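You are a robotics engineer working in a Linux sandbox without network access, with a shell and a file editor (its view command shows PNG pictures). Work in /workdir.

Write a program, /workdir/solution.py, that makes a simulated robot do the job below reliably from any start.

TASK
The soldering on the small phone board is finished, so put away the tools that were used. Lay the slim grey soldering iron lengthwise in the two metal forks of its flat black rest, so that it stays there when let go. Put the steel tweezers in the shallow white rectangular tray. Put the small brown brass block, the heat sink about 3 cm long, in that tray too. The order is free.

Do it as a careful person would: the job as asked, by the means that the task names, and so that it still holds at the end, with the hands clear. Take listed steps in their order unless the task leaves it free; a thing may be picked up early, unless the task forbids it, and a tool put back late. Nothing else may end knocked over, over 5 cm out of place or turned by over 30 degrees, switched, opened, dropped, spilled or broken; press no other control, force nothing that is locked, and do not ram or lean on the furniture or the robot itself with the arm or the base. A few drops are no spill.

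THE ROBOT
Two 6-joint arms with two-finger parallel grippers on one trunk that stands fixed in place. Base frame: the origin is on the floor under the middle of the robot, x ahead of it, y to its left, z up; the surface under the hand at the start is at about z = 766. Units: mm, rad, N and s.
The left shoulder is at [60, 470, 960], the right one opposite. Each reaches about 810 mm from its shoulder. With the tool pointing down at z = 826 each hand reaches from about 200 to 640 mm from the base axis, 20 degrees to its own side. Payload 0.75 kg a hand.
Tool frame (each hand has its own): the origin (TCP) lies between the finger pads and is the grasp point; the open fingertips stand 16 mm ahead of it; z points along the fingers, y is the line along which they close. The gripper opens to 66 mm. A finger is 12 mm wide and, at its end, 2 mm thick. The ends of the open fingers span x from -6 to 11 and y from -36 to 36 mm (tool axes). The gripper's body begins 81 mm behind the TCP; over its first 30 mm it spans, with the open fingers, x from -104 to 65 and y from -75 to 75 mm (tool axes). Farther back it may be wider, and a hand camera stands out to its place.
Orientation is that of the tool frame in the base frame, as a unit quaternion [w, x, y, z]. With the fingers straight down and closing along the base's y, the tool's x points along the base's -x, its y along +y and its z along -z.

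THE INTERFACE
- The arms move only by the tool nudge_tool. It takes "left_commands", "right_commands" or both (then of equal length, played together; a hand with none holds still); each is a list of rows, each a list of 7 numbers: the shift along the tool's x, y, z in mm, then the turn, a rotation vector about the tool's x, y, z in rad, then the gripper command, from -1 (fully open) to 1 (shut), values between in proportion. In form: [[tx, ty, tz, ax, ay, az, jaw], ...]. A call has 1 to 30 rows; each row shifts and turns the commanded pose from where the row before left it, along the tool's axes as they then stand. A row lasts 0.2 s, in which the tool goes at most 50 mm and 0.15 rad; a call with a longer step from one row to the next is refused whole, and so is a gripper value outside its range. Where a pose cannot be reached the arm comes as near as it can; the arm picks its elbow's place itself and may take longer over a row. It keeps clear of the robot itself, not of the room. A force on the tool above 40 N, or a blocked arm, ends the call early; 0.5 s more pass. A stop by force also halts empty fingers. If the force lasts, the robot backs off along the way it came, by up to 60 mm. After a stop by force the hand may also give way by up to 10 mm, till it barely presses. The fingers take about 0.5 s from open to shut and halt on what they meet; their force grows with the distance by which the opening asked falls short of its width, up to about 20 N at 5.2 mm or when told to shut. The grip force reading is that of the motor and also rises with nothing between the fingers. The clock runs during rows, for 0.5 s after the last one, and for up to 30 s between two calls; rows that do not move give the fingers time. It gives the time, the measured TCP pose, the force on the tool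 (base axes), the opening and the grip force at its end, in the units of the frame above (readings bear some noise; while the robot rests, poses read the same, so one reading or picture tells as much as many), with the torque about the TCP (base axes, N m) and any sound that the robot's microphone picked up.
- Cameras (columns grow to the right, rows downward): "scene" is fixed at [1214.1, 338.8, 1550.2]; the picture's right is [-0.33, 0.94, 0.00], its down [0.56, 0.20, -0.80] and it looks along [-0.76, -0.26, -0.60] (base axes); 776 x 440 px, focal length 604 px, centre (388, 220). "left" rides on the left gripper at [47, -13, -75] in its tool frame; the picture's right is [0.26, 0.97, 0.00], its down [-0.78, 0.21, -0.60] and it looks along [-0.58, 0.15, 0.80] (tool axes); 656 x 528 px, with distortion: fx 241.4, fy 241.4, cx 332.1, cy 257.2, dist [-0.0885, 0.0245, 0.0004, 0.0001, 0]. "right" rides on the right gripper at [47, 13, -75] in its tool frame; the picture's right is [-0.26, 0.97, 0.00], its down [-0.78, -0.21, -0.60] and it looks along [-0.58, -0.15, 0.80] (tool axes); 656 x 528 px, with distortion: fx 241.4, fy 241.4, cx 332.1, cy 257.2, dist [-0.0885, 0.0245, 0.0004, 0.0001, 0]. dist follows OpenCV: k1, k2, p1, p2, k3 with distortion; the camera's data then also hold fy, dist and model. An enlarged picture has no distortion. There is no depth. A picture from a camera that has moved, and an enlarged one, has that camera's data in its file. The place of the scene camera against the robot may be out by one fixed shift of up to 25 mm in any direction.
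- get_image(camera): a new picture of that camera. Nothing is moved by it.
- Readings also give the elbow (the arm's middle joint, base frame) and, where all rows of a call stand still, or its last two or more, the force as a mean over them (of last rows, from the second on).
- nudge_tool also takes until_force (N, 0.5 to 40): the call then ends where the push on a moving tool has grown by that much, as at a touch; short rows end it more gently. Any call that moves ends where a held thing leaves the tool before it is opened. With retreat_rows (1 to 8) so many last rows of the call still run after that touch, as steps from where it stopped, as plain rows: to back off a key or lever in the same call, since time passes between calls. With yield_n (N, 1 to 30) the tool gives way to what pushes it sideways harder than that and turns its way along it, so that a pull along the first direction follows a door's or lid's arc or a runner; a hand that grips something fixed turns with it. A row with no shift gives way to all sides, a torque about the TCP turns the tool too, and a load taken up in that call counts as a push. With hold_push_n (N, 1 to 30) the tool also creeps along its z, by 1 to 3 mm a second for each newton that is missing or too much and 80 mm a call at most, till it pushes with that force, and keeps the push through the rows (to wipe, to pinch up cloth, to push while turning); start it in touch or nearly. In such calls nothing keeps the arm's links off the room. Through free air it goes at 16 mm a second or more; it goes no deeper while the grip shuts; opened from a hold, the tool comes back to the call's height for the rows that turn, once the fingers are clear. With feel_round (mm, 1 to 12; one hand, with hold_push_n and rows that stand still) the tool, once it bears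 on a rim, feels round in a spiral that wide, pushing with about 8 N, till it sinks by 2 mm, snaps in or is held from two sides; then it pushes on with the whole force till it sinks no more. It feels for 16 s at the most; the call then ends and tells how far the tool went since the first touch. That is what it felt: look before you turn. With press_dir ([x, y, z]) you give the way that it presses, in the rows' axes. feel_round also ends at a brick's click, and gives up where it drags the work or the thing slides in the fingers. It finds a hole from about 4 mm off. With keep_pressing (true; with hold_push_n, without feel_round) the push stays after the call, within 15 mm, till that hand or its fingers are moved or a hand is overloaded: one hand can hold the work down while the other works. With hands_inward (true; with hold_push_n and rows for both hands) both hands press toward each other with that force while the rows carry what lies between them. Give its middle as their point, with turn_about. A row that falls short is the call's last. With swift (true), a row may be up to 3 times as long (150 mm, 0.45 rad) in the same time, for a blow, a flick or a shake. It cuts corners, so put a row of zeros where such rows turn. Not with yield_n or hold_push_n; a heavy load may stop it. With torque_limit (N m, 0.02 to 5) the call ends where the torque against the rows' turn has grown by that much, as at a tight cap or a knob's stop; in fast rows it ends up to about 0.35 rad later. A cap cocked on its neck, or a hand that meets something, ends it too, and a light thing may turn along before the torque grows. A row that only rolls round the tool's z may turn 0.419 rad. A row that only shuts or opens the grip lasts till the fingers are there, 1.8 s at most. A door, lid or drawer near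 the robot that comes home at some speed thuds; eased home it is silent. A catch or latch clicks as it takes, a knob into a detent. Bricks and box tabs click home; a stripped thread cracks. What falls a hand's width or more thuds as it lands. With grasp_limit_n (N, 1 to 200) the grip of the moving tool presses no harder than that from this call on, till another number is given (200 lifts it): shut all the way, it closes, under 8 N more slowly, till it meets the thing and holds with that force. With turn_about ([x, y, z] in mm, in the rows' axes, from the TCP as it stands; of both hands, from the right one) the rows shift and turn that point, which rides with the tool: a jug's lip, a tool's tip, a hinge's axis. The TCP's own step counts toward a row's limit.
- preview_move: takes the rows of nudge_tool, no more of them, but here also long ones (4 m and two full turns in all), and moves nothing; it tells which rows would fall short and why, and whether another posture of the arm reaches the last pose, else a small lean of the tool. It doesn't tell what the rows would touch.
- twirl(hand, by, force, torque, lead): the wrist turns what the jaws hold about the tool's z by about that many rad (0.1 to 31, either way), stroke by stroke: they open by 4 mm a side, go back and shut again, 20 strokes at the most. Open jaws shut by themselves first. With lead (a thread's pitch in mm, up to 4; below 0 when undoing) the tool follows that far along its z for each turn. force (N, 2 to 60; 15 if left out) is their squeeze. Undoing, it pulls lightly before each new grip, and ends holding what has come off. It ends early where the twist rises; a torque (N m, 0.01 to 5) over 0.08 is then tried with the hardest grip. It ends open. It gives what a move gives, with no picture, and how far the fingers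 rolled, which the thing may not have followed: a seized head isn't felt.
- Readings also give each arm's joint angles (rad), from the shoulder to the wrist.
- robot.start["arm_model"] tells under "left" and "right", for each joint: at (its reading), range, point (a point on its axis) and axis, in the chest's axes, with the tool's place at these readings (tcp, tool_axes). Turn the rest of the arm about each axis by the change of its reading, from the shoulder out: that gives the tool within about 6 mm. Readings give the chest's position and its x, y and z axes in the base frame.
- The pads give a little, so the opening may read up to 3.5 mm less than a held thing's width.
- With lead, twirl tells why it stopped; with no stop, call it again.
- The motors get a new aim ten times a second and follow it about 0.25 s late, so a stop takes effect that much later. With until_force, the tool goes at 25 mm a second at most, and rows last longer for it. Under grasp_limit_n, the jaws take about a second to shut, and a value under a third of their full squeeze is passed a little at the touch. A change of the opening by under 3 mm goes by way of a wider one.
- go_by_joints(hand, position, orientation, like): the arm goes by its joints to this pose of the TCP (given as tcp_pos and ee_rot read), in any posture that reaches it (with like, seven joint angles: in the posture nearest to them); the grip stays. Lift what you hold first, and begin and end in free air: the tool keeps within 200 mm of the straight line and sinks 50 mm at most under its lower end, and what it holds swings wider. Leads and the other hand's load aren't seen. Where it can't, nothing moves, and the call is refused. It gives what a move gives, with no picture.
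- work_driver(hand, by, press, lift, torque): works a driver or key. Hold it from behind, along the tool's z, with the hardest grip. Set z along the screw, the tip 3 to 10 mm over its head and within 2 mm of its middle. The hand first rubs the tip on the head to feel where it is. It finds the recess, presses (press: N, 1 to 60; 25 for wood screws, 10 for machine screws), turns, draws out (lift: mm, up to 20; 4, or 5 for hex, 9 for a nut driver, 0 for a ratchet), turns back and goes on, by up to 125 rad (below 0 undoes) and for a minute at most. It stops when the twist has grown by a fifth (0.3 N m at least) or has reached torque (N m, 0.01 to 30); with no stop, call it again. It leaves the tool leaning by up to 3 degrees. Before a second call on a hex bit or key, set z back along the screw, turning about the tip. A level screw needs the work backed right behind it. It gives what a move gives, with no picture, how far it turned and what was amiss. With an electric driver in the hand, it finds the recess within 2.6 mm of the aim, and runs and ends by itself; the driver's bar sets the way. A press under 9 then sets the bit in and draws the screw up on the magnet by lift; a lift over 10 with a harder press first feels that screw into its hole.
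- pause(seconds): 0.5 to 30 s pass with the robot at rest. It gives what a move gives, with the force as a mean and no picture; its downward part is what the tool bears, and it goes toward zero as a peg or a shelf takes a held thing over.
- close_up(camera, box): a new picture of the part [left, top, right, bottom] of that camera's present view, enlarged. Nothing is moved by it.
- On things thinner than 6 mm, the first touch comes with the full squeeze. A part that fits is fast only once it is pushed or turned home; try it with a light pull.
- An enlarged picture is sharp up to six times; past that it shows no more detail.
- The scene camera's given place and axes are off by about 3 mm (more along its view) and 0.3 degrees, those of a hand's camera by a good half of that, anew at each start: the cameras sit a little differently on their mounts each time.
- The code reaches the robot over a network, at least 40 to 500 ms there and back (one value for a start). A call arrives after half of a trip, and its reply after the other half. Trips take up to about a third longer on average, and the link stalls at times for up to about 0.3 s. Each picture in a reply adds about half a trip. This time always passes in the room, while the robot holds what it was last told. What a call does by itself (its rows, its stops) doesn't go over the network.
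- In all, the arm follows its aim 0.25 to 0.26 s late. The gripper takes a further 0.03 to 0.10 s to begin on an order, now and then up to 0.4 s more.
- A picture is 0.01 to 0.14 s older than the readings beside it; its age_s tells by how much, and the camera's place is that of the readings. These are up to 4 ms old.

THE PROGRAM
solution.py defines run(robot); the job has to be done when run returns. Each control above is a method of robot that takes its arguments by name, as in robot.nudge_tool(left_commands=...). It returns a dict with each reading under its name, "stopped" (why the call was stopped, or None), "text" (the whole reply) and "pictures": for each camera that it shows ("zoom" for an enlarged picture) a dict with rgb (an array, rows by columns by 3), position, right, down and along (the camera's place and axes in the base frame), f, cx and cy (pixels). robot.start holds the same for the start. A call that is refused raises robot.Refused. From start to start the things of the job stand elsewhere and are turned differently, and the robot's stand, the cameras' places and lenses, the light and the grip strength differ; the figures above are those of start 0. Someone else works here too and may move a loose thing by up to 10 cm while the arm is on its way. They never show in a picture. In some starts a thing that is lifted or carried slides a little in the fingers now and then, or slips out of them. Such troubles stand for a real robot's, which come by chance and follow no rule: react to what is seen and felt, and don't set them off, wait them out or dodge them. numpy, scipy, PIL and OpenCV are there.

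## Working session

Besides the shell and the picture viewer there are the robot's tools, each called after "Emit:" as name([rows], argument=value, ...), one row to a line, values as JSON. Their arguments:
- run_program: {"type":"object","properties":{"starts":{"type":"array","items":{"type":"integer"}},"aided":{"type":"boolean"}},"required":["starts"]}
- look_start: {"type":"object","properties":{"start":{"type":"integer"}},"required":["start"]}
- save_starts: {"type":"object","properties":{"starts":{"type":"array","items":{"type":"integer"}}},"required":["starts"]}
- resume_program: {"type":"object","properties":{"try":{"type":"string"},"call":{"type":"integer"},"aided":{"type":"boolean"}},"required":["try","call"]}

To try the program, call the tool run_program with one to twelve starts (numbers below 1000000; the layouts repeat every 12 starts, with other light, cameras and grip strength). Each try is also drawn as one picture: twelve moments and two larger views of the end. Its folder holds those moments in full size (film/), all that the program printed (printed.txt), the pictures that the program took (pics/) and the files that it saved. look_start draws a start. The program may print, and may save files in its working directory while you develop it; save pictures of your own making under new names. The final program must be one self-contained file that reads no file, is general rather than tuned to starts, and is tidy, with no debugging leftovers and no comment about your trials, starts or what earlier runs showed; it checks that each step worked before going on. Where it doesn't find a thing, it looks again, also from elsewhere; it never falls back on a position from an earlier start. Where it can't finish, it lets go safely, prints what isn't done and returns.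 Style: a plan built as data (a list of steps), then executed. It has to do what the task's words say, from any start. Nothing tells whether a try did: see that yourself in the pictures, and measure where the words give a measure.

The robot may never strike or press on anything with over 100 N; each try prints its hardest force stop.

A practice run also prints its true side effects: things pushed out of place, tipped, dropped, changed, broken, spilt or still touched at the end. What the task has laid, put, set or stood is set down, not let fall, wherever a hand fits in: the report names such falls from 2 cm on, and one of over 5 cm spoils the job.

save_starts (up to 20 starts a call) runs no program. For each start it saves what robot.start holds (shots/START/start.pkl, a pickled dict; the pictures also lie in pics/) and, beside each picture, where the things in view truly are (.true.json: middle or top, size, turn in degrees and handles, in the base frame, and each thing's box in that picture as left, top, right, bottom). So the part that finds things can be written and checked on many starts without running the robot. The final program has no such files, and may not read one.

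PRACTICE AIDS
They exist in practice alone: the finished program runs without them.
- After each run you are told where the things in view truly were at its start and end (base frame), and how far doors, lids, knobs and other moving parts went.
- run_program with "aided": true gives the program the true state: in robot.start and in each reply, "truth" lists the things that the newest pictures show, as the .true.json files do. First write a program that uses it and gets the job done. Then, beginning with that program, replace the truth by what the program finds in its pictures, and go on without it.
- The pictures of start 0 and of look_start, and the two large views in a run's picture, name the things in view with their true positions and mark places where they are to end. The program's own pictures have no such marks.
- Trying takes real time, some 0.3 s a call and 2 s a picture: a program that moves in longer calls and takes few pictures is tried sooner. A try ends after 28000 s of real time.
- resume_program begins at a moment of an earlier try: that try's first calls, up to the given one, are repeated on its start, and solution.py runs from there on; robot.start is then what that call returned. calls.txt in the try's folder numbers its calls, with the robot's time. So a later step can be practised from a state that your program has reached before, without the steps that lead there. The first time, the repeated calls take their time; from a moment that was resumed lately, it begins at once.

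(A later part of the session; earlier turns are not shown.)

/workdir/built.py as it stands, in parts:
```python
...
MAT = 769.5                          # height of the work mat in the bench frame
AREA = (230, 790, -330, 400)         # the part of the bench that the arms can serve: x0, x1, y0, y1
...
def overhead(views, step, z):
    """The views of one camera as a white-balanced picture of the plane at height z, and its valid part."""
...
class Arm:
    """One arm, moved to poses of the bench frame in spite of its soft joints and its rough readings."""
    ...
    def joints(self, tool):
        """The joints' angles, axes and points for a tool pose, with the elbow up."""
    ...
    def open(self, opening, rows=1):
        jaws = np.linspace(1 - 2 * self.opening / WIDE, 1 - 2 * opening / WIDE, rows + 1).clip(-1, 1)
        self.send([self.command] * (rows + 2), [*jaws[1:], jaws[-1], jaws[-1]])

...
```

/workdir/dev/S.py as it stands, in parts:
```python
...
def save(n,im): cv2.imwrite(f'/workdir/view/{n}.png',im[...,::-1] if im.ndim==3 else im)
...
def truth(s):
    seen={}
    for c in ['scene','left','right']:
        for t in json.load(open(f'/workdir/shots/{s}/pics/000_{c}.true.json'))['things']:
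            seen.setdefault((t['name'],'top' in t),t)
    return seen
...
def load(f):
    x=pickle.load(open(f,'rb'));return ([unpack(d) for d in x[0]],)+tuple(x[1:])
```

```bash
cd /workdir && grep "stroke\|STEP\|force" runs/006_start7/log.txt | cut -c1-150 | tail -n 48; echo; grep "stroke\|STEP\|force" runs/005_start0/log.txt | cut -c1-150 | tail -n 100
```

```text
16 18s   stroke left 15 [-1 -1  1 -1  1 -1] [ 4.2  4.2 -2.6 -4.4 -0.7  0.3] miss [ 1.  -0.6 -0.5]
17 22s   stroke right 15 [ 1  1 -1 -1  1  1] [-1.2 -0.1 -5.5 -2.4 -1.1  1.1] miss [1.8 0.6 1.7]
20 25s   stroke right 7 [-1  1 -1 -1 -1  1] [-1.  -2.2 -4.  -4.2  9.9 -1.8] miss [ 0.5 -1.7  2.4]
23 29s   stroke right 14 [ 1 -1  1  1  1  1] [ 2.8  8.2 -8.1 -5.3  3.3  0.9] miss [ 1.3  1.3 -0.1]
23 29s STEP find soldering iron
23 29s STEP choose_grasp soldering iron
23 29s STEP approach soldering iron
24 64s   stroke left 19 [-1  1 -1  1  1 -1] [-1.3 -7.   6.  -8.4 -3.6  0.6] miss [-2.16 -0.95  1.85]
26 67s   stroke left 6 [-1  1  1  0 -1 -1] [ 0.8  1.9  6.  -0.4 -2.9  2.5] miss [-0.31  1.34 -2.95]
27 69s   stroke left 3 [ 1  1  1  0 -1  0] [ 0.1  1.3 -2.2 -0.8 -4.1  0.1] miss [ 0.39 -1.16 -0.05]
30 72s   stroke left 7 [ 1  1  1  1 -1 -1] [-0.6  1.4 -1.4  2.8  4.5 -3. ] miss [-0.05  0.68 -0.34]
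31 74s   stroke left 3 [-1  1 -1  1  1  0] [-0.  -5.   2.8 -1.5 -4.5 -1.7] miss [ 0.05 -0.92  2.06]
32 75s   stroke left 3 [ 0 -1  1  0 -1  0] [-0.1 -3.8 -5.2 -1.7  8.   3.4] miss [ 0.05 -0.52  3.56]
33 77s   stroke left 3 [ 0 -1 -1  0  1  1] [-0.  -3.8 -4.4 -2.8  2.9  3.1] miss [ 0.15 -1.32  3.36]
34 78s   stroke left 3 [ 0 -1 -1 -1  1  1] [-0.5 -2.5 -2.  -2.2 -0.8  3.2] miss [-0.15 -1.32  1.96]
37 81s   stroke left 6 [-1  1  1  0 -1 -1] [-0.5  2.   4.4  1.7 -1.4 -3.4] miss [-0.59  1.16 -2.39]
38 82s   stroke left 3 [ 0  1  1  0  0 -1] [-0.6  1.5 -5.2  0.3 -0.1  1.2] miss [ 0.31 -1.34  0.71]
39 84s   stroke left 3 [-1  1 -1  0  0  0] [ 0.1 -1.2  7.3 -1.8 -6.3  0.7] miss [-0.69  0.46 -1.49]
40 86s   stroke left 3 [ 0 -1  1  0 -1  0] [-0.3 -0.6  7.5 -0.5 -2.7  0.3] miss [-0.99  1.26 -1.89]
41 87s   stroke left 3 [ 0 -1  1  0 -1  0] [-0.3  2.  -5.8 -0.5  3.8  1.1] miss [ 0.11 -0.64  0.51]
44 90s   stroke left 4 [ 0  1 -1  0 -1  0] [ 0.4  2.8  0.1 -0.3 -2.9 -0.5] miss [ 0.14  0.01 -1.61]
45 92s   stroke left 3 [ 0  1  0  0 -1  0] [ 0.2  1.9  1.3 -0.8 -1.3 -0.4] miss [-0.26  0.41 -1.51]
46 93s   stroke left 3 [0 1 1 0 0 0] [ 1.3  2.5 -0.2 -3.1 -1.2  1.7] miss [ 0.04  0.31 -1.51]
46 93s STEP take soldering iron
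48 98s   stroke left 8 [ 0 -1 -1 -1  1  1] [ -0.1 -16.    0.1   1.7  -0.2  -0.2] miss [ 1.39 -2.22  9.31]
49 100s   stroke left 6 [ 0 -1  0  0  0  0] [-0.2 -4.9 -1.4 -0.6  3.9  1.6] miss [ 0.09 -0.42  3.21]
50 102s   stroke left 4 [ 0 -1 -1  0  1  0] [ 0.  -3.3 -1.1  0.5 -1.6 -1.2] miss [ 0.59 -1.02  2.31]
52 102s STEP carry soldering iron
53 106s   stroke left 8 [ 0 -1 -1 -1  1  1] [ 0.  -1.9 -4.1  1.1 -0.1 -5. ] miss [ 0.76 -1.04  2.44]
55 118s   stroke left 55 [ 1  1 -1 -1  1  1] [  1.1 -12.5   9.1   1.   -6.8   4.5] miss [1.17 0.39 4.95]
56 120s   stroke left 3 [ 1 -1  1  0 -1  1] [ 0.4 -3.  -4.7 -3.3  7.5  0.9] miss [-0.43 -0.41  3.45]
57 122s   stroke left 3 [ 0 -1 -1 -1  1  0] [-0.3 -0.3 -4.6 -2.6  1.9  6.1] miss [-0.03 -1.01  1.95]
57 122s STEP set_down soldering iron
60 124s   stroke left 6 [-1  1  1 -1 -1  1] [ 0.4  7.9 -6.  -0.2  4.9  0.7] miss [-0.22  0.24 -3.1 ]
61 126s   stroke left 3 [ 0  1 -1  0  1  0] [ 0.5  1.4 -3.4 -3.5  1.5  6.5] miss [ 0.08 -0.56  0.5 ]
62 128s   stroke left 3 [ 0  1 -1 -1  0  1] [-0.3 -4.9  5.1 -0.6 -6.1 -1.9] miss [ 0.28 -0.36  1.6 ]
63 129s   stroke left 3 [ 0 -1  1  0 -1  0] [-0.5 -2.8  1.2  0.8 -1.3 -1.9] miss [ 0.08 -0.26  1.4 ]
64 131s   stroke left 3 [ 0 -1  1  0  0  0] [-1.2 -3.3  0.7  0.3 -0.   1.6] miss [-0.42 -0.56  1.8 ]
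67 134s   stroke left 8 [-1  1  1 -1 -1  1] [-0.4 -4.3  0.3 -0.1 -4.5 -0.6] miss [ 0.83 -1.    2.87]
68 136s   stroke left 4 [ 0 -1  0  0 -1  0] [ 0.1 -1.9 -4.3 -0.8  4.8  1.9] miss [ 0.13 -0.5   2.57]
69 138s   stroke left 4 [ 0 -1 -1  0  1  0] [-0.1  1.4 -6.7  0.6  5.4 -3. ] miss [ 0.13 -0.5   1.17]
72 140s   stroke left 4 [-1  1 -1  0  0  0] [-1.3  5.  -0.5 -0.2 -3.6 -0.3] miss [-0.47 -0.52 -2.8 ]
73 142s   stroke left 4 [-1  1  0  0 -1  0] [-0.2  1.6  8.1 -4.2 -9.2 11.1] miss [-0.57  0.08 -3.1 ]
73 142s STEP let_go soldering iron
75 148s   stroke left 12 [ 0 -1 -1  1  1 -1] [  0.1  10.9 -12.7  -0.2   7.3  -0.4] miss [ 0.18 -0.53 -2.74]
75 148s STEP check soldering iron
78 154s   stroke left 18 [ 1 -1  1  1  1 -1] [ 2.  23.5  2.  -1.   0.6  2.1] miss [ 1.61 -1.21 -7.94]
79 156s   stroke left 3 [1 1 1 0 0 0] [ 1.  14.5  0.8  1.5  0.9  0.6] miss [ 1.21 -0.51 -4.84]

33 90s   stroke right 3 [ 0 -1  1  1  0  0] [ 1.  -0.6 -0.4 -1.7  3.   4.8] miss [-0.37 -0.18  0.41]
36 93s   stroke right 4 [ 1  1  0 -1 -1  1] [ 0.9  2.5  0.7  1.6 -3.6 -0.5] miss [-0.58  0.46 -1.45]
37 95s   stroke right 3 [ 1  1  0  0 -1  0] [-0.  -0.3  2.9  1.9  3.2 -1.6] miss [-1.18 -1.14 -0.65]
38 97s   stroke right 3 [0 0 1 0 1 0] [ 1.  -0.  -2.4  0.8  0.1  0. ] miss [-0.08  1.06  0.65]
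38 97s STEP take soldering iron
40 103s   stroke right 8 [ 0 -1 -1  0  1  0] [  0.1 -18.5  -1.6   0.2  -1.5   0.6] miss [2.14 3.28 9.91]
41 106s   stroke right 7 [ 0 -1 -1  0  0  0] [ 0.4 -3.7 -1.6  1.8  4.5  0.1] miss [-0.26  0.48  2.31]
43 106s STEP carry soldering iron
44 110s   stroke right 8 [-1 -1 -1  0  1  0] [ 0.3 -6.1  5.7  0.3 -1.7 -4.4] miss [-0.6  -0.49  1.55]
46 123s   stroke right 54 [ 1  1 -1 -1 -1  1] [-1.1 -3.1 -4.7  0.4  1.6  0. ] miss [1.37 0.71 3.24]
47 125s   stroke right 3 [-1 -1 -1  0  0  0] [ 0.7 -2.3  6.5 -5.2 -3.3  6.7] miss [-0.33 -1.09 -0.66]
47 125s STEP set_down soldering iron
50 130s   stroke right 6 [ 1  1  1 -1 -1  1] [ 1.9 -2.3  6.2 -2.9 -1.  -0. ] miss [-1.36 -0.65 -0.61]
51 132s   stroke right 3 [ 1 -1  1 -1  0  0] [ 0.3  1.3 -0.9  0.5  1.3 -1.1] miss [-0.26  0.05 -0.51]
54 137s   stroke right 9 [ 1  1  1  0 -1  1] [ 0.7  5.5 -7.6 -1.1  0.7  4.4] miss [ 0.85  1.3  -0.7 ]
55 139s   stroke right 3 [ 1  1 -1  0  0  1] [ 0.8 -2.6  2.4 -3.4 -4.9 -2.3] miss [0.45 0.4  1.  ]
56 141s   stroke right 4 [ 1 -1  1 -1 -1  0] [-1.8  0.7  1.5 -1.   2.3 -2.4] miss [ 0.25 -1.6  -1.  ]
59 145s   stroke right 5 [-1  1  1  1 -1 -1] [-1.3  2.1  1.5 -1.9  0.3  4. ] miss [ 0.23 -1.28 -1.67]
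60 147s   stroke right 4 [-1  1  1  0  0  1] [-1.4  2.2  0.7 -1.2  0.8 -0.5] miss [ 0.33 -1.18 -1.47]
60 147s STEP let_go soldering iron
62 154s   stroke right 11 [-1 -1 -1  1  1 -1] [  3.1   5.7 -11.7   0.2  -0.4  -3.7] miss [0.55 3.43 0.61]
62 154s STEP check soldering iron
65 160s   stroke right 16 [ 1 -1  1 -1  1 -1] [-0.3 20.  -1.7  3.2  2.3  4.2] miss [ 0.82  1.85 -5.91]
66 162s   stroke right 3 [ 0  1 -1  1  1  1] [-0.6  2.6 -1.4  0.9  1.  -2.2] miss [ 0.22  0.25 -0.41]
67 164s STEP find tweezers
67 164s STEP choose_grasp tweezers
67 164s STEP approach tweezers
68 174s   stroke left 23 [ 1  1 -1  1  1  1] [-0.8  0.1  1.6 -1.2 -1.9  2.4] miss [-0.51 -0.37 -0.46]
70 178s   stroke left 7 [-1  1  1  0 -1  0] [-1.9  4.4  5.4 -0.7 -0.1 -2.5] miss [-2.48  0.88 -3.47]
71 180s   stroke left 3 [-1  1  1  0  0  0] [-1.3 -3.3 -1.8 -0.3  0.7 -0.9] miss [ 0.22 -1.12  2.03]
74 185s   stroke left 7 [ 1  1  1 -1 -1 -1] [-0.5  3.3 -2.6  4.3  3.9 -4.9] miss [ 0.07  0.64 -0.94]
75 187s   stroke left 3 [ 0  1 -1  1  1 -1] [-0.7  0.8 -0.4 -1.8 -5.2 -0.6] miss [ 0.37 -1.16 -0.34]
76 188s   stroke left 3 [-1  1  0  0 -1  0] [-0.8 -0.8  0.5 -0.9  1.5 -2.6] miss [-0.63 -0.16  0.26]
79 193s   stroke left 6 [ 0  1  1  0 -1  0] [ 0.3  1.5 -1.  -0.4  3.5 -1.7] miss [-0.4   0.44 -0.47]
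80 194s   stroke left 3 [0 1 0 0 1 0] [ 0.3 -2.4  2.2 -0.1 -8.  -3.2] miss [ 1.   -0.66  0.53]
81 196s   stroke left 4 [ 0 -1  1  0 -1 -1] [ 0.2 -0.3 -1.3 -2.3  7.9  1.9] miss [-1.    0.44  0.53]
82 198s   stroke left 3 [ 0  0 -1 -1  1  0] [ 0.1 -1.   1.4  1.2 -0.6 -2.8] miss [0.   0.34 0.13]
85 202s   stroke left 5 [ 1  1  1  0 -1  1] [ 0.3 -0.5  4.4 -0.3 -3.3  1.6] miss [-0.59  0.67 -0.85]
86 204s   stroke left 3 [ 0  0  1  0 -1  0] [-0.5 -1.6 -1.8  1.1 -2.2 -0.1] miss [ 1.01 -0.93  1.15]
87 206s   stroke left 4 [ 0 -1 -1  0 -1  0] [-0.2 -1.1 -0.7  1.4 -1.9 -1.4] miss [ 0.71 -0.43  0.65]
87 206s STEP take tweezers
89 213s   stroke left 8 [ 0 -1 -1  0  1  0] [-0.3 -8.4 -5.5 -0.9 10.1 -2.4] miss [ 0.8  -1.13  5.39]
90 215s   stroke left 5 [ 0 -1 -1  0  1  0] [-0.  -1.8 -5.  -3.4  3.3 -2.2] miss [ 0.7  -1.43  2.09]
92 215s STEP carry tweezers
93 221s   stroke left 4 [ 0 -1 -1  0  1  0] [ 0.2 -1.9  0.4 -0.4  1.5 -1.8] miss [-0.11  0.14  0.8 ]
94 227s   stroke left 21 [ 1 -1  1 -1 -1 -1] [ 0.9  1.9 -0.8  7.1 -1.5 -7.5] miss [ 1.04  1.3  -0.82]
94 227s STEP set_down tweezers
97 231s   stroke left 6 [ 1  1  1 -1 -1 -1] [ 0.2 -0.5  0.7  0.1 -4.9  2.5] miss [ 0.8  -0.26  0.07]
98 233s   stroke left 3 [ 0  0  0  0 -1  0] [ 0.5  1.3 -0.3  0.8  2.3  2.1] miss [-0.3   0.54 -0.53]
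99 235s   stroke left 3 [0 1 0 0 1 0] [ 0.7  1.3 -1.1  0.6  1.1  2.4] miss [ 0.2   0.34 -0.33]
102 239s   stroke left 6 [ 1  1  1 -1 -1  0] [-2.9  1.6 -2.7  3.4  3.  -5.2] miss [-0.36 -0.78 -0.15]
103 241s   stroke left 3 [-1  1 -1  1  1 -1] [ 1.4  0.5  1.8  0.4 -1.7  1.3] miss [ 0.04  0.82 -0.65]
104 243s   stroke left 3 [1 0 1 0 0 0] [ 1.1  0.2  1.   0.2 -2.8 -0.7] miss [ 0.44  0.42 -0.35]
107 247s   stroke left 5 [ 1  1  1  0 -1  0] [ 0.2 -1.4  3.4  0.8 -5.1 -1.1] miss [ 0.09  0.27 -0.2 ]
107 247s STEP let_go tweezers
109 254s   stroke left 11 [ 0 -1 -1  1  1 -1] [ 0.6 -2.7  1.8 -3.7 -0.7  1.2] miss [-0.24 -0.25  0.86]
109 254s STEP check tweezers
112 258s   stroke left 5 [ 0 -1 -1  1  1 -1] [ 0.1  4.4 -5.8 -1.4  1.8 -2.4] miss [ 0.9  -0.74 -0.47]
113 262s   stroke left 16 [-1 -1 -1 -1  1 -1] [ 1.5  7.8  7.3 -7.6 -3.7  5.9] miss [-0.74 -0.78 -4.52]
114 264s STEP find heat sink
114 264s STEP choose_grasp heat sink
114 264s STEP approach heat sink
115 270s   stroke left 20 [ 1  1 -1 -1  1  1] [  1.4  -3.2  10.7   1.8 -16.3  -3.4] miss [ 1.06  0.29 -0.55]
117 274s   stroke left 6 [ 1  1  1  1 -1 -1] [ -0.4  -0.5 -10.6   2.6   7.   -2.9] miss [ 1.46 -0.79  3.73]
118 276s   stroke left 3 [ 0  0 -1  1  1  0] [-1.3 -0.  -4.3  5.5  3.7 -8.4] miss [ 0.46 -0.29  1.43]
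121 280s   stroke left 7 [ 0  1  1  1 -1 -1] [ -0.7  -6.4  10.5  -1.4 -10.3   0.1] miss [-0.54 -0.69  1.1 ]
122 282s   stroke left 3 [-1 -1  1  0 -1  0] [-0.3 -8.8 14.   0.3 -5.7 -0.5] miss [-1.34  0.61  1.  ]
123 284s   stroke left 3 [ 0 -1  1  0 -1  0] [-0.  -5.2 -9.1 -4.5 12.7  1.3] miss [ 0.66 -0.89  5.6 ]
124 286s   stroke left 4 [ 0 -1 -1 -1  1  0] [ 0.1 -5.6 -4.9 -3.   7.2  2. ] miss [ 0.66 -0.69  4.8 ]
125 288s   stroke left 3 [ 0 -1 -1 -1  1  0] [ 0.2 -5.3  7.7 -3.7 -6.6  2.3] miss [-0.44 -0.39  1.1 ]
128 292s   stroke left 6 [ 0  1  1  1 -1 -1] [-0.9  3.9 -7.6 -0.3 -0.1  4.6] miss [ 0.84 -1.41  0.25]
129 294s   stroke left 3 [-1  1 -1  0  0  1] [-0.7  2.2 -6.   5.3  0.1 -4.9] miss [ 1.24 -0.61  0.85]
130 296s   stroke left 3 [-1  1 -1  1  0 -1] [ 0.8  0.6  2.   2.8 -5.   1.3] miss [ 0.64  0.49 -0.65]
131 298s   stroke left 3 [ 1  0  1  1 -1  0] [ 0.6  0.6  2.7 -0.2 -4.8  0.7] miss [ 0.14  0.19 -0.95]
132 300s   stroke left 3 [ 1  0  1  0 -1  0] [-1.1  1.8 -2.7  0.9  2.2 -0.8] miss [-0.26 -0.51 -0.35]
135 303s   stroke left 5 [ 0  1 -1 -1 -1  1] [-0.4 -2.3  5.9 -1.9 -5.6  0.7] miss [-0.63 -0.36 -0.28]
136 305s   stroke left 3 [ 0 -1  1  0 -1  0] [-0.6 -1.   4.7 -1.7  1.9  0.7] miss [-1.53  0.44 -1.28]
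137 307s   stroke left 4 [-1 -1  1  0  0  0] [-0.8 -0.1 -1.2  0.5  3.5 -0.4] miss [-0.43 -0.16  0.22]
137 307s STEP take heat sink
139 313s   stroke left 8 [ 0 -1 -1 -1  1  1] [-0.2  1.2 -4.5  1.8  1.9  2.1] miss [ 0.68 -0.3   0.78]
141 313s STEP carry heat sink
142 319s   stroke left 4 [ 0 -1 -1 -1  1  1] [-0.1 -2.6 -1.8  4.2 -0.5 -0.7] miss [ 1.11 -0.16  2.52]
144 327s   stroke left 32 [ 1 -1  1  1  1 -1] [ 0.2 18.  -7.1  2.8  8.6 -5.7] miss [-0.17  1.66 -6.13]
145 329s   stroke left 3 [ 0  1 -1  1  1 -1] [ 1.1  5.3 -6.4  3.3 -0.2 -7.5] miss [ 1.93 -0.44 -0.53]
145 329s STEP set_down heat sink
148 335s   stroke left 12 [ 1  1 -1 -1 -1  1] [ 0.5  0.8 -1.   4.1 -0.4  1.3] miss [0.74 0.25 0.1 ]
149 336s   stroke left 3 [ 1  1 -1  1  0  0] [-1.7  1.4 -1.7 -1.5  2.4 -0.6] miss [-0.36 -0.65 -0.3 ]
150 338s   stroke left 3 [-1  1 -1  0  1  0] [-1.1 -0.7  4.4  3.5 -3.8 -5.6] miss [-0.86  0.05 -0.6 ]
151 340s   stroke left 3 [-1 -1  1  1 -1 -1] [-1.2  3.  -0.6 -3.9  6.2  4.7] miss [-1.46  0.45 -1.5 ]
152 342s   stroke left 3 [-1  1  0 -1  1  1] [-0.   0.4 -0.9  3.2  5.6 -3.9] miss [-0.06  0.95  0.1 ]
155 347s   stroke left 11 [-1  1  1  1  1 -1] [-0.2  0.8  3.7  4.2 -2.7 -4.8] miss [-0.74  0.56 -1.09]
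156 349s   stroke left 3 [ 0  1  1  1 -1 -1] [ 3.  -2.4  1.7 -4.8 -1.8  7.4] miss [0.06 0.86 0.41]
157 351s   stroke left 3 [ 1 -1  1 -1  0  1] [ 2.1 -1.7  0.8 -1.1 -0.9  1.3] miss [0.36 0.66 0.51]
160 357s   stroke left 13 [-1  1  1  1  1 -1] [ 1.   1.4  0.2  0.6  0.8 -1.2] miss [-0.05  0.76 -0.64]
161 359s   stroke left 3 [1 1 0 0 0 0] [ 0.9 -0.4  2.4  0.7  0.3 -8. ] miss [-0.45  0.96 -0.34]
161 359s STEP let_go heat sink
163 366s   stroke left 11 [ 0 -1 -1 -1  1  1] [ 0.3 -1.1  1.2  3.1 -2.7 -1.5] miss [ 0.36 -0.04  0.36]
163 366s STEP check heat sink
166 370s   stroke left 5 [ 0 -1 -1 -1  1  1] [ 0.3  1.6 -3.7 -5.  -0.1  3.5] miss [ 0.47 -0.88  0.02]
167 375s   stroke left 16 [-1 -1 -1 -1  1  1] [ 0.7 13.6 -5.1 -5.5  5.1  3.3] miss [ 0.34 -1.63 -2.63]
```

```bash
cd /workdir && cat > dev/t18.py <<'E'
from S import *
class R: pass
for name in ('left','right'):
  for s in range(0,12):
    r=R(); r.start=pickle.load(open(f'shots/{s}/start.pkl','rb'))
    a=Arm(r,name)
    q=np.array(r.start[name+'_joint angles']); j=a.joints(a.read)[0]
    print(name,s,q, (j-q[[0,1,3,4,5,6]]).round(4).tolist(), a.links, a.shoulder, r.start[name+'_ee_rot'])
print(r.start.keys())
E
python3 dev/t18.py; head -c 1500 runs/005_start0/calls.txt
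```

```text
left 0 [0.89 0.2  0.   1.34 0.   1.61 0.89] [-1.775, 0.1952, -0.1957, 0.0004, -0.0019, -1.77] [305.84 300.04 199.71] [ 59.9 470.  960.2] [-0.003, 0.001, 1.0, 0.004]
left 1 [0.72 0.18 0.   1.51 0.   1.46 0.72] [-1.4386, 0.1951, -0.1943, -0.0008, -0.0033, -1.4345] [305.85 300.08 199.81] [ 60.  470.1 960.2] [-0.004, 0.001, 1.0, 0.003]
left 2 [ 0.58  0.15  0.    1.48 -0.    1.52  0.58] [-1.1635, 0.197, -0.1957, 0.0043, 0.0004, -1.1596] [305.88 300.01 199.71] [ 60.  469.9 960.1] [-0.004, 0.001, 1.0, 0.004]
left 3 [0.78 0.41 0.   1.3  0.   1.44 0.78] [-1.5605, 0.1948, -0.1955, 0.0015, -0.0021, -1.5587] [305.86 300.   199.72] [ 59.9 470.  960. ] [-0.004, 0.0, 1.0, 0.005]
left 4 [0.88 0.13 0.   1.41 0.   1.62 0.87] [-1.7529, 0.1969, -0.1957, -0.003, -0.0003, -1.7489] [305.9  300.01 199.81] [ 60.3 469.9 960.2] [-0.004, 0.001, 1.0, 0.004]
left 5 [ 0.3   0.29  0.    1.45 -0.    1.41  0.31] [-0.6102, 0.196, -0.1949, 0.0041, -0.0013, -0.6205] [305.88 299.98 199.72] [ 60.1 470.1 960.1] [-0.006, -0.003, 1.0, 0.003]
left 6 [ 0.71  0.13  0.    1.57 -0.    1.46  0.7 ] [-1.4137, 0.1958, -0.1951, 0.0029, -0.0018, -1.4098] [305.86 300.05 199.72] [ 60.  470.1 960.2] [-0.004, 0.001, 1.0, 0.004]
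left 7 [0.69 0.07 0.   1.53 0.   1.55 0.69] [-1.3865, 0.1958, -0.1942, 0.0023, -0.0022, -1.3845] [305.85 300.04 199.81] [ 59.9 469.9 960. ] [-0.003, 0.0, 1.0, 0.004]
left 8 [0.89 0.18 0.   1.48 0.   1.48 0.88] [-1.7698, 0.1946, -0.1952, 0.0007, -0.0036, -1.7679] [305.89 299.96 199.71] [ 59.8 470.  959.9] [-0.002, 0.0, 1.0, 0.003]
left 9 [ 0.88  0.16  0.    1.4  -0.    1.59  0.88] [-1.7656, 0.1973, -0.1957, 0.0037, -0.0005, -1.7616] [305.9  299.97 199.81] [ 59.9 469.9 960.1] [-0.003, 0.001, 1.0, 0.005]
left 10 [0.72 0.17 0.   1.53 0.   1.46 0.71] [-1.4326, 0.1949, -0.1957, 0.0008, -0.0003, -1.4287] [305.83 300.   199.71] [ 60.  469.9 960. ] [-0.004, 0.001, 1.0, 0.004]
left 11 [0.33 0.13 0.   1.73 0.   1.29 0.33] [-0.66, 0.1957, -0.1965, -0.0021, 0.0001, -0.658] [305.88 300.03 199.72] [ 60.  469.9 959.9] [-0.006, 0.0, 1.0, 0.002]
right 0 [0.94 0.45 0.   1.23 0.   1.48 0.94] [-0.0018, 0.1958, -0.195, 0.0017, -0.002, 0.0] [305.84 300.02 199.71] [  59.9 -470.   960.2] [-0.004, 0.0, 1.0, -0.004]
right 1 [1.05 0.24 0.   1.24 0.   1.68 1.05] [0.0, 0.1944, -0.1945, -0.0018, -0.0027, 0.002] [305.86 299.93 199.71] [  60.  -469.9  960.2] [-0.003, 0.0, 1.0, -0.005]
right 2 [0.92 0.34 0.   1.29 0.   1.52 0.91] [-0.0001, 0.1965, -0.1939, -0.001, 0.0003, 0.0019] [305.84 300.03 199.72] [  60.  -470.1  960.1] [-0.004, 0.0, 1.0, -0.006]
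right 3 [0.92 0.33 0.   1.24 0.   1.58 0.91] [-0.0018, 0.1949, -0.1948, -0.0001, -0.0005, 0.0002] [305.85 299.97 199.81] [  59.9 -470.   960. ] [-0.003, 0.0, 1.0, -0.004]
right 4 [ 1.06  0.32  0.    1.16 -0.    1.67  1.06] [0.0016, 0.1969, -0.1947, -0.0004, -0.0012, 0.0014] [305.9  299.95 199.72] [  60.3 -470.1  960.2] [-0.002, 0.0, 1.0, -0.006]
right 5 [1.07 0.35 0.   1.16 0.   1.64 1.06] [-0.0, 0.193, -0.1919, -0.0004, -0.0026, -0.0011] [305.88 299.96 199.71] [  60.1 -469.9  960.1] [-0.002, -0.001, 1.0, -0.004]
right 6 [0.94 0.45 0.   1.12 0.   1.59 0.94] [-0.0005, 0.1953, -0.195, -0.0006, -0.0033, 0.0015] [305.85 300.   199.72] [  60.  -469.9  960.2] [-0.004, 0.0, 1.0, -0.006]
right 7 [1.08 0.46 0.   1.31 0.   1.38 1.08] [0.0, 0.1983, -0.1977, -0.0004, 0.0014, -0.0009] [305.88 300.   199.72] [  59.9 -470.1  960. ] [-0.003, -0.001, 1.0, -0.006]
right 8 [0.91 0.3  0.   1.38 0.   1.48 0.9 ] [-0.0006, 0.1964, -0.1966, -0.0014, -0.0017, 0.0015] [305.9  300.   199.82] [  59.8 -470.   959.9] [-0.003, -0.001, 1.0, -0.005]
right 9 [0.91 0.3  0.   1.23 0.   1.62 0.9 ] [0.0007, 0.1961, -0.1936, -0.0019, -0.0031, 0.0007] [305.89 299.96 199.82] [  59.9 -470.1  960.1] [-0.004, -0.001, 1.0, -0.005]
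right 10 [1.06 0.31 0.   1.19 0.   1.65 1.06] [0.0006, 0.1952, -0.1941, 0.0004, -0.0019, 0.0026] [305.87 300.03 199.82] [  60.  -470.1  960. ] [-0.003, 0.001, 1.0, -0.005]
right 11 [0.97 0.6  0.   0.88 0.   1.68 0.97] [-0.0009, 0.1941, -0.1951, -0.0002, -0.0001, 0.001] [305.86 300.03 199.72] [  60.  -470.1  959.9] [-0.004, 0.0, 1.0, -0.006]
dict_keys(['stopped', 'text', 'clock', 'left_tcp_pos', 'left_ee_rot', 'left_ft_force', 'left_ft_torque', 'left_opening', 'left_grasp_force', 'left_joint angles', 'left_elbow', 'right_tcp_pos', 'right_ee_rot', 'right_ft_force', 'right_ft_torque', 'right_opening', 'right_grasp_force', 'right_joint angles', 'right_elbow', 'chest position', 'chest axes', 'pictures', 'arm_model'])
1 2.6 s nudge_tool
2 6.1 s nudge_tool
3 6.4 s close_up
4 7.0 s close_up
5 7.5 s close_up
6 8.1 s close_up
7 12.2 s nudge_tool
8 12.5 s get_image
9 13.1 s close_up
10 16.3 s nudge_tool
11 16.7 s get_image
12 17.2 s close_up
13 21.7 s nudge_tool
14 25.9 s nudge_tool
15 26.3 s get_image
16 26.9 s close_up
17 29.8 s nudge_tool
18 30.2 s get_image
19 30.8 s close_up
20 35.0 s nudge_tool
21 69.7 s nudge_tool
22 71.4 s nudge_tool
23 74.2 s nudge_tool
24 76.1 s nudge_tool
25 76.4 s get_image
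26 77.2 s close_up
27 80.2 s nudge_tool
28 82.1 s nudge_tool
29 84.0 s nudge_tool
30 84.4 s get_image
31 85.0 s close_up
32 88.1 s nudge_tool
33 90.0 s nudge_tool
34 90.3 s get_image
35 91.0 s close_up
36 93.4 s nudge_tool
37 95.3 s nudge_tool
38 97.2 s nudge_tool
39 100.1 s nudge_tool
40 103.0 s nudge_tool
41 105.7 s nudge_tool
42 106.0 s get_image
43 107.0 s close_up
44 110.3 s nudge_tool
45 117.3 s nudge_tool
46 123.4 s nudge_tool
47 125.2 s nudge_tool
48 125.6 s get_image
49 126.5 s close_up
50 129.8 s nudge_tool
51 131.7 s nudge_tool
52 132.1 s get_image
53 132.9 s close_up
54 136.7 s nudge_tool
55 138.6 s nudge_tool
56 140.7 s nudge_tool
57 141.1 s get_image
58 142.1 s close_up
59 145.2 s nudge_tool
60 147.3 s nudge_tool
61 150.4 s nudge_tool
62 153.9 s nudge_tool
63 154.3 s get_image
64 155.2 s close_up
65 160.4 s nudge_tool
66 162.4 s nudge_tool
67 164.2 s nudge_tool
68 173.8 s nudge_tool
69 175.5 s nudge_tool
70 178.1 s nudge_tool
71 180.0 s nudge_tool
72 180.5 s get_image
73 181.6 s clo
```

```bash
cd /workdir && cat > dev/t19.py <<'E'
from S import *
T=truth(0)
for (n,top),t in T.items():
    print(n, t.get('centre',t.get('top')), t.get('size'), t.get('yaw'), t.get('foot_top_z', t.get('top_z')))
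for s in range(12):
    T=truth(s)
    print(s,[(T[k].get('centre',T[k].get('top')),T[k]['yaw']) for k in [('soldering iron',False),('steel tweezers',False),('brass heat sink',False),('parts tray',True)] if k in T])
E
python3 dev/t19.py
```

```text
soldering iron [362.0, -36.0, 776.0] [18.0, 191.0, 17.0] -27.0 [759.0, 793.0]
iron rest [446.0, -51.0, 803.0] [200.0, 22.0] 150.0 None
steel tweezers [411.0, 149.0, 775.0] [12.0, 120.0, 10.0] 173.0 [769.0, 780.0]
parts tray [460.0, 220.0, 770.0] [110.0, 70.0] -92.0 None
brass heat sink [596.0, 89.0, 774.0] [27.0, 21.0, 9.0] -32.0 [770.0, 779.0]
iron rest [457.0, -57.0, 801.0] [70.0, 170.0, 43.0] -119.0 [769.0, 833.0]
dirty usb cable [454.0, -117.0, 771.0] None None 774.0
round opening pick [445.0, -150.0, 770.0] [38.0, 43.0, 1.0] -90.0 [770.0, 770.0]
red backing film [465.0, -140.0, 770.0] [57.0, 76.0, 0.0] -90.0 [770.0, 771.0]
sim holder [400.0, 74.0, 772.0] [16.0, 14.0, 2.0] -83.0 [771.0, 773.0]
shield can [424.0, 66.0, 772.0] [8.0, 8.0, 2.0] -83.0 [771.0, 773.0]
brown usb-c plug [495.0, -168.0, 769.0] [10.0, 6.0, 17.0] -76.0 [766.0, 772.0]
black usb-c plug [411.0, -238.0, 763.0] [10.0, 6.0, 17.0] -86.0 [760.0, 766.0]
cable tag [395.0, -245.0, 762.0] [7.0, 13.0, 5.0] -90.0 [760.0, 765.0]
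glue cap [334.0, -259.0, 767.0] [10.0, 10.0, 34.0] -93.0 [759.0, 774.0]
glue tube [392.0, -262.0, 775.0] [38.0, 23.0, 112.0] -93.0 [756.0, 794.0]
0 [([362.0, -36.0, 776.0], -27.0), ([411.0, 149.0, 775.0], 173.0), ([596.0, 89.0, 774.0], -32.0), ([460.0, 220.0, 770.0], -92.0)]
1 [([363.0, -36.0, 776.0], -26.0), ([411.0, 148.0, 775.0], 173.0), ([597.0, 118.0, 774.0], -76.0), ([460.0, 220.0, 770.0], -92.0)]
2 [([362.0, -36.0, 776.0], -27.0), ([411.0, 148.0, 775.0], 172.0), ([607.0, 94.0, 774.0], 35.0), ([460.0, 220.0, 770.0], -92.0)]
3 [([366.0, -87.0, 776.0], -23.0), ([411.0, 99.0, 775.0], 173.0), ([610.0, 57.0, 774.0], 83.0), ([460.0, 170.0, 770.0], -92.0)]
4 [([362.0, -36.0, 776.0], -27.0), ([411.0, 148.0, 775.0], 173.0), ([592.0, 126.0, 774.0], 161.0), ([460.0, 220.0, 770.0], -92.0)]
5 [([364.0, -36.0, 776.0], -25.0), ([411.0, 149.0, 775.0], 172.0), ([519.0, 127.0, 774.0], -51.0), ([460.0, 220.0, 770.0], -92.0)]
6 [([416.0, -37.0, 776.0], -23.0), ([461.0, 148.0, 775.0], 173.0), ([674.0, 128.0, 774.0], -158.0), ([510.0, 220.0, 770.0], -92.0)]
7 [([363.0, -36.0, 776.0], -26.0), ([411.0, 148.0, 775.0], 173.0), ([539.0, 139.0, 774.0], -108.0), ([460.0, 220.0, 770.0], -92.0)]
8 [([416.0, -37.0, 776.0], -23.0), ([461.0, 148.0, 775.0], 172.0), ([568.0, 121.0, 774.0], -51.0), ([510.0, 220.0, 770.0], -92.0)]
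9 [([362.0, -36.0, 776.0], -27.0), ([411.0, 148.0, 775.0], 173.0), ([600.0, 111.0, 774.0], -103.0), ([460.0, 220.0, 770.0], -92.0)]
10 [([366.0, -87.0, 776.0], -23.0), ([411.0, 98.0, 775.0], 173.0), ([538.0, 67.0, 774.0], -105.0), ([460.0, 170.0, 770.0], -92.0)]
11 [([412.0, 15.0, 776.0], -27.0), ([461.0, 198.0, 775.0], 173.0), ([600.0, 178.0, 774.0], 147.0), ([510.0, 270.0, 770.0], -92.0)]
```

```bash
cd /workdir && cat > dev/t20.py <<'E'
from S import *
views,n=load('runs/005_start0/survey020.pkl')
im,valid=overhead(views[:n],0.6,MAT)
im=(255*np.clip(im,0,1)**.8).astype(np.uint8)
for x in range(250,790,50):
    cv2.putText(im,str(x),(2,int((x-AREA[0])/.6)),0,.45,(255,255,0),1)
for y in range(-300,400,50):
    cv2.putText(im,str(y),(int((y-AREA[2])/.6),12),0,.45,(255,255,0),1)
save('out',im)
E
ls runs/005_start0/*.pkl | head -50 | grep survey; python3 dev/t20.py
```

```text
runs/005_start0/survey020.pkl
```

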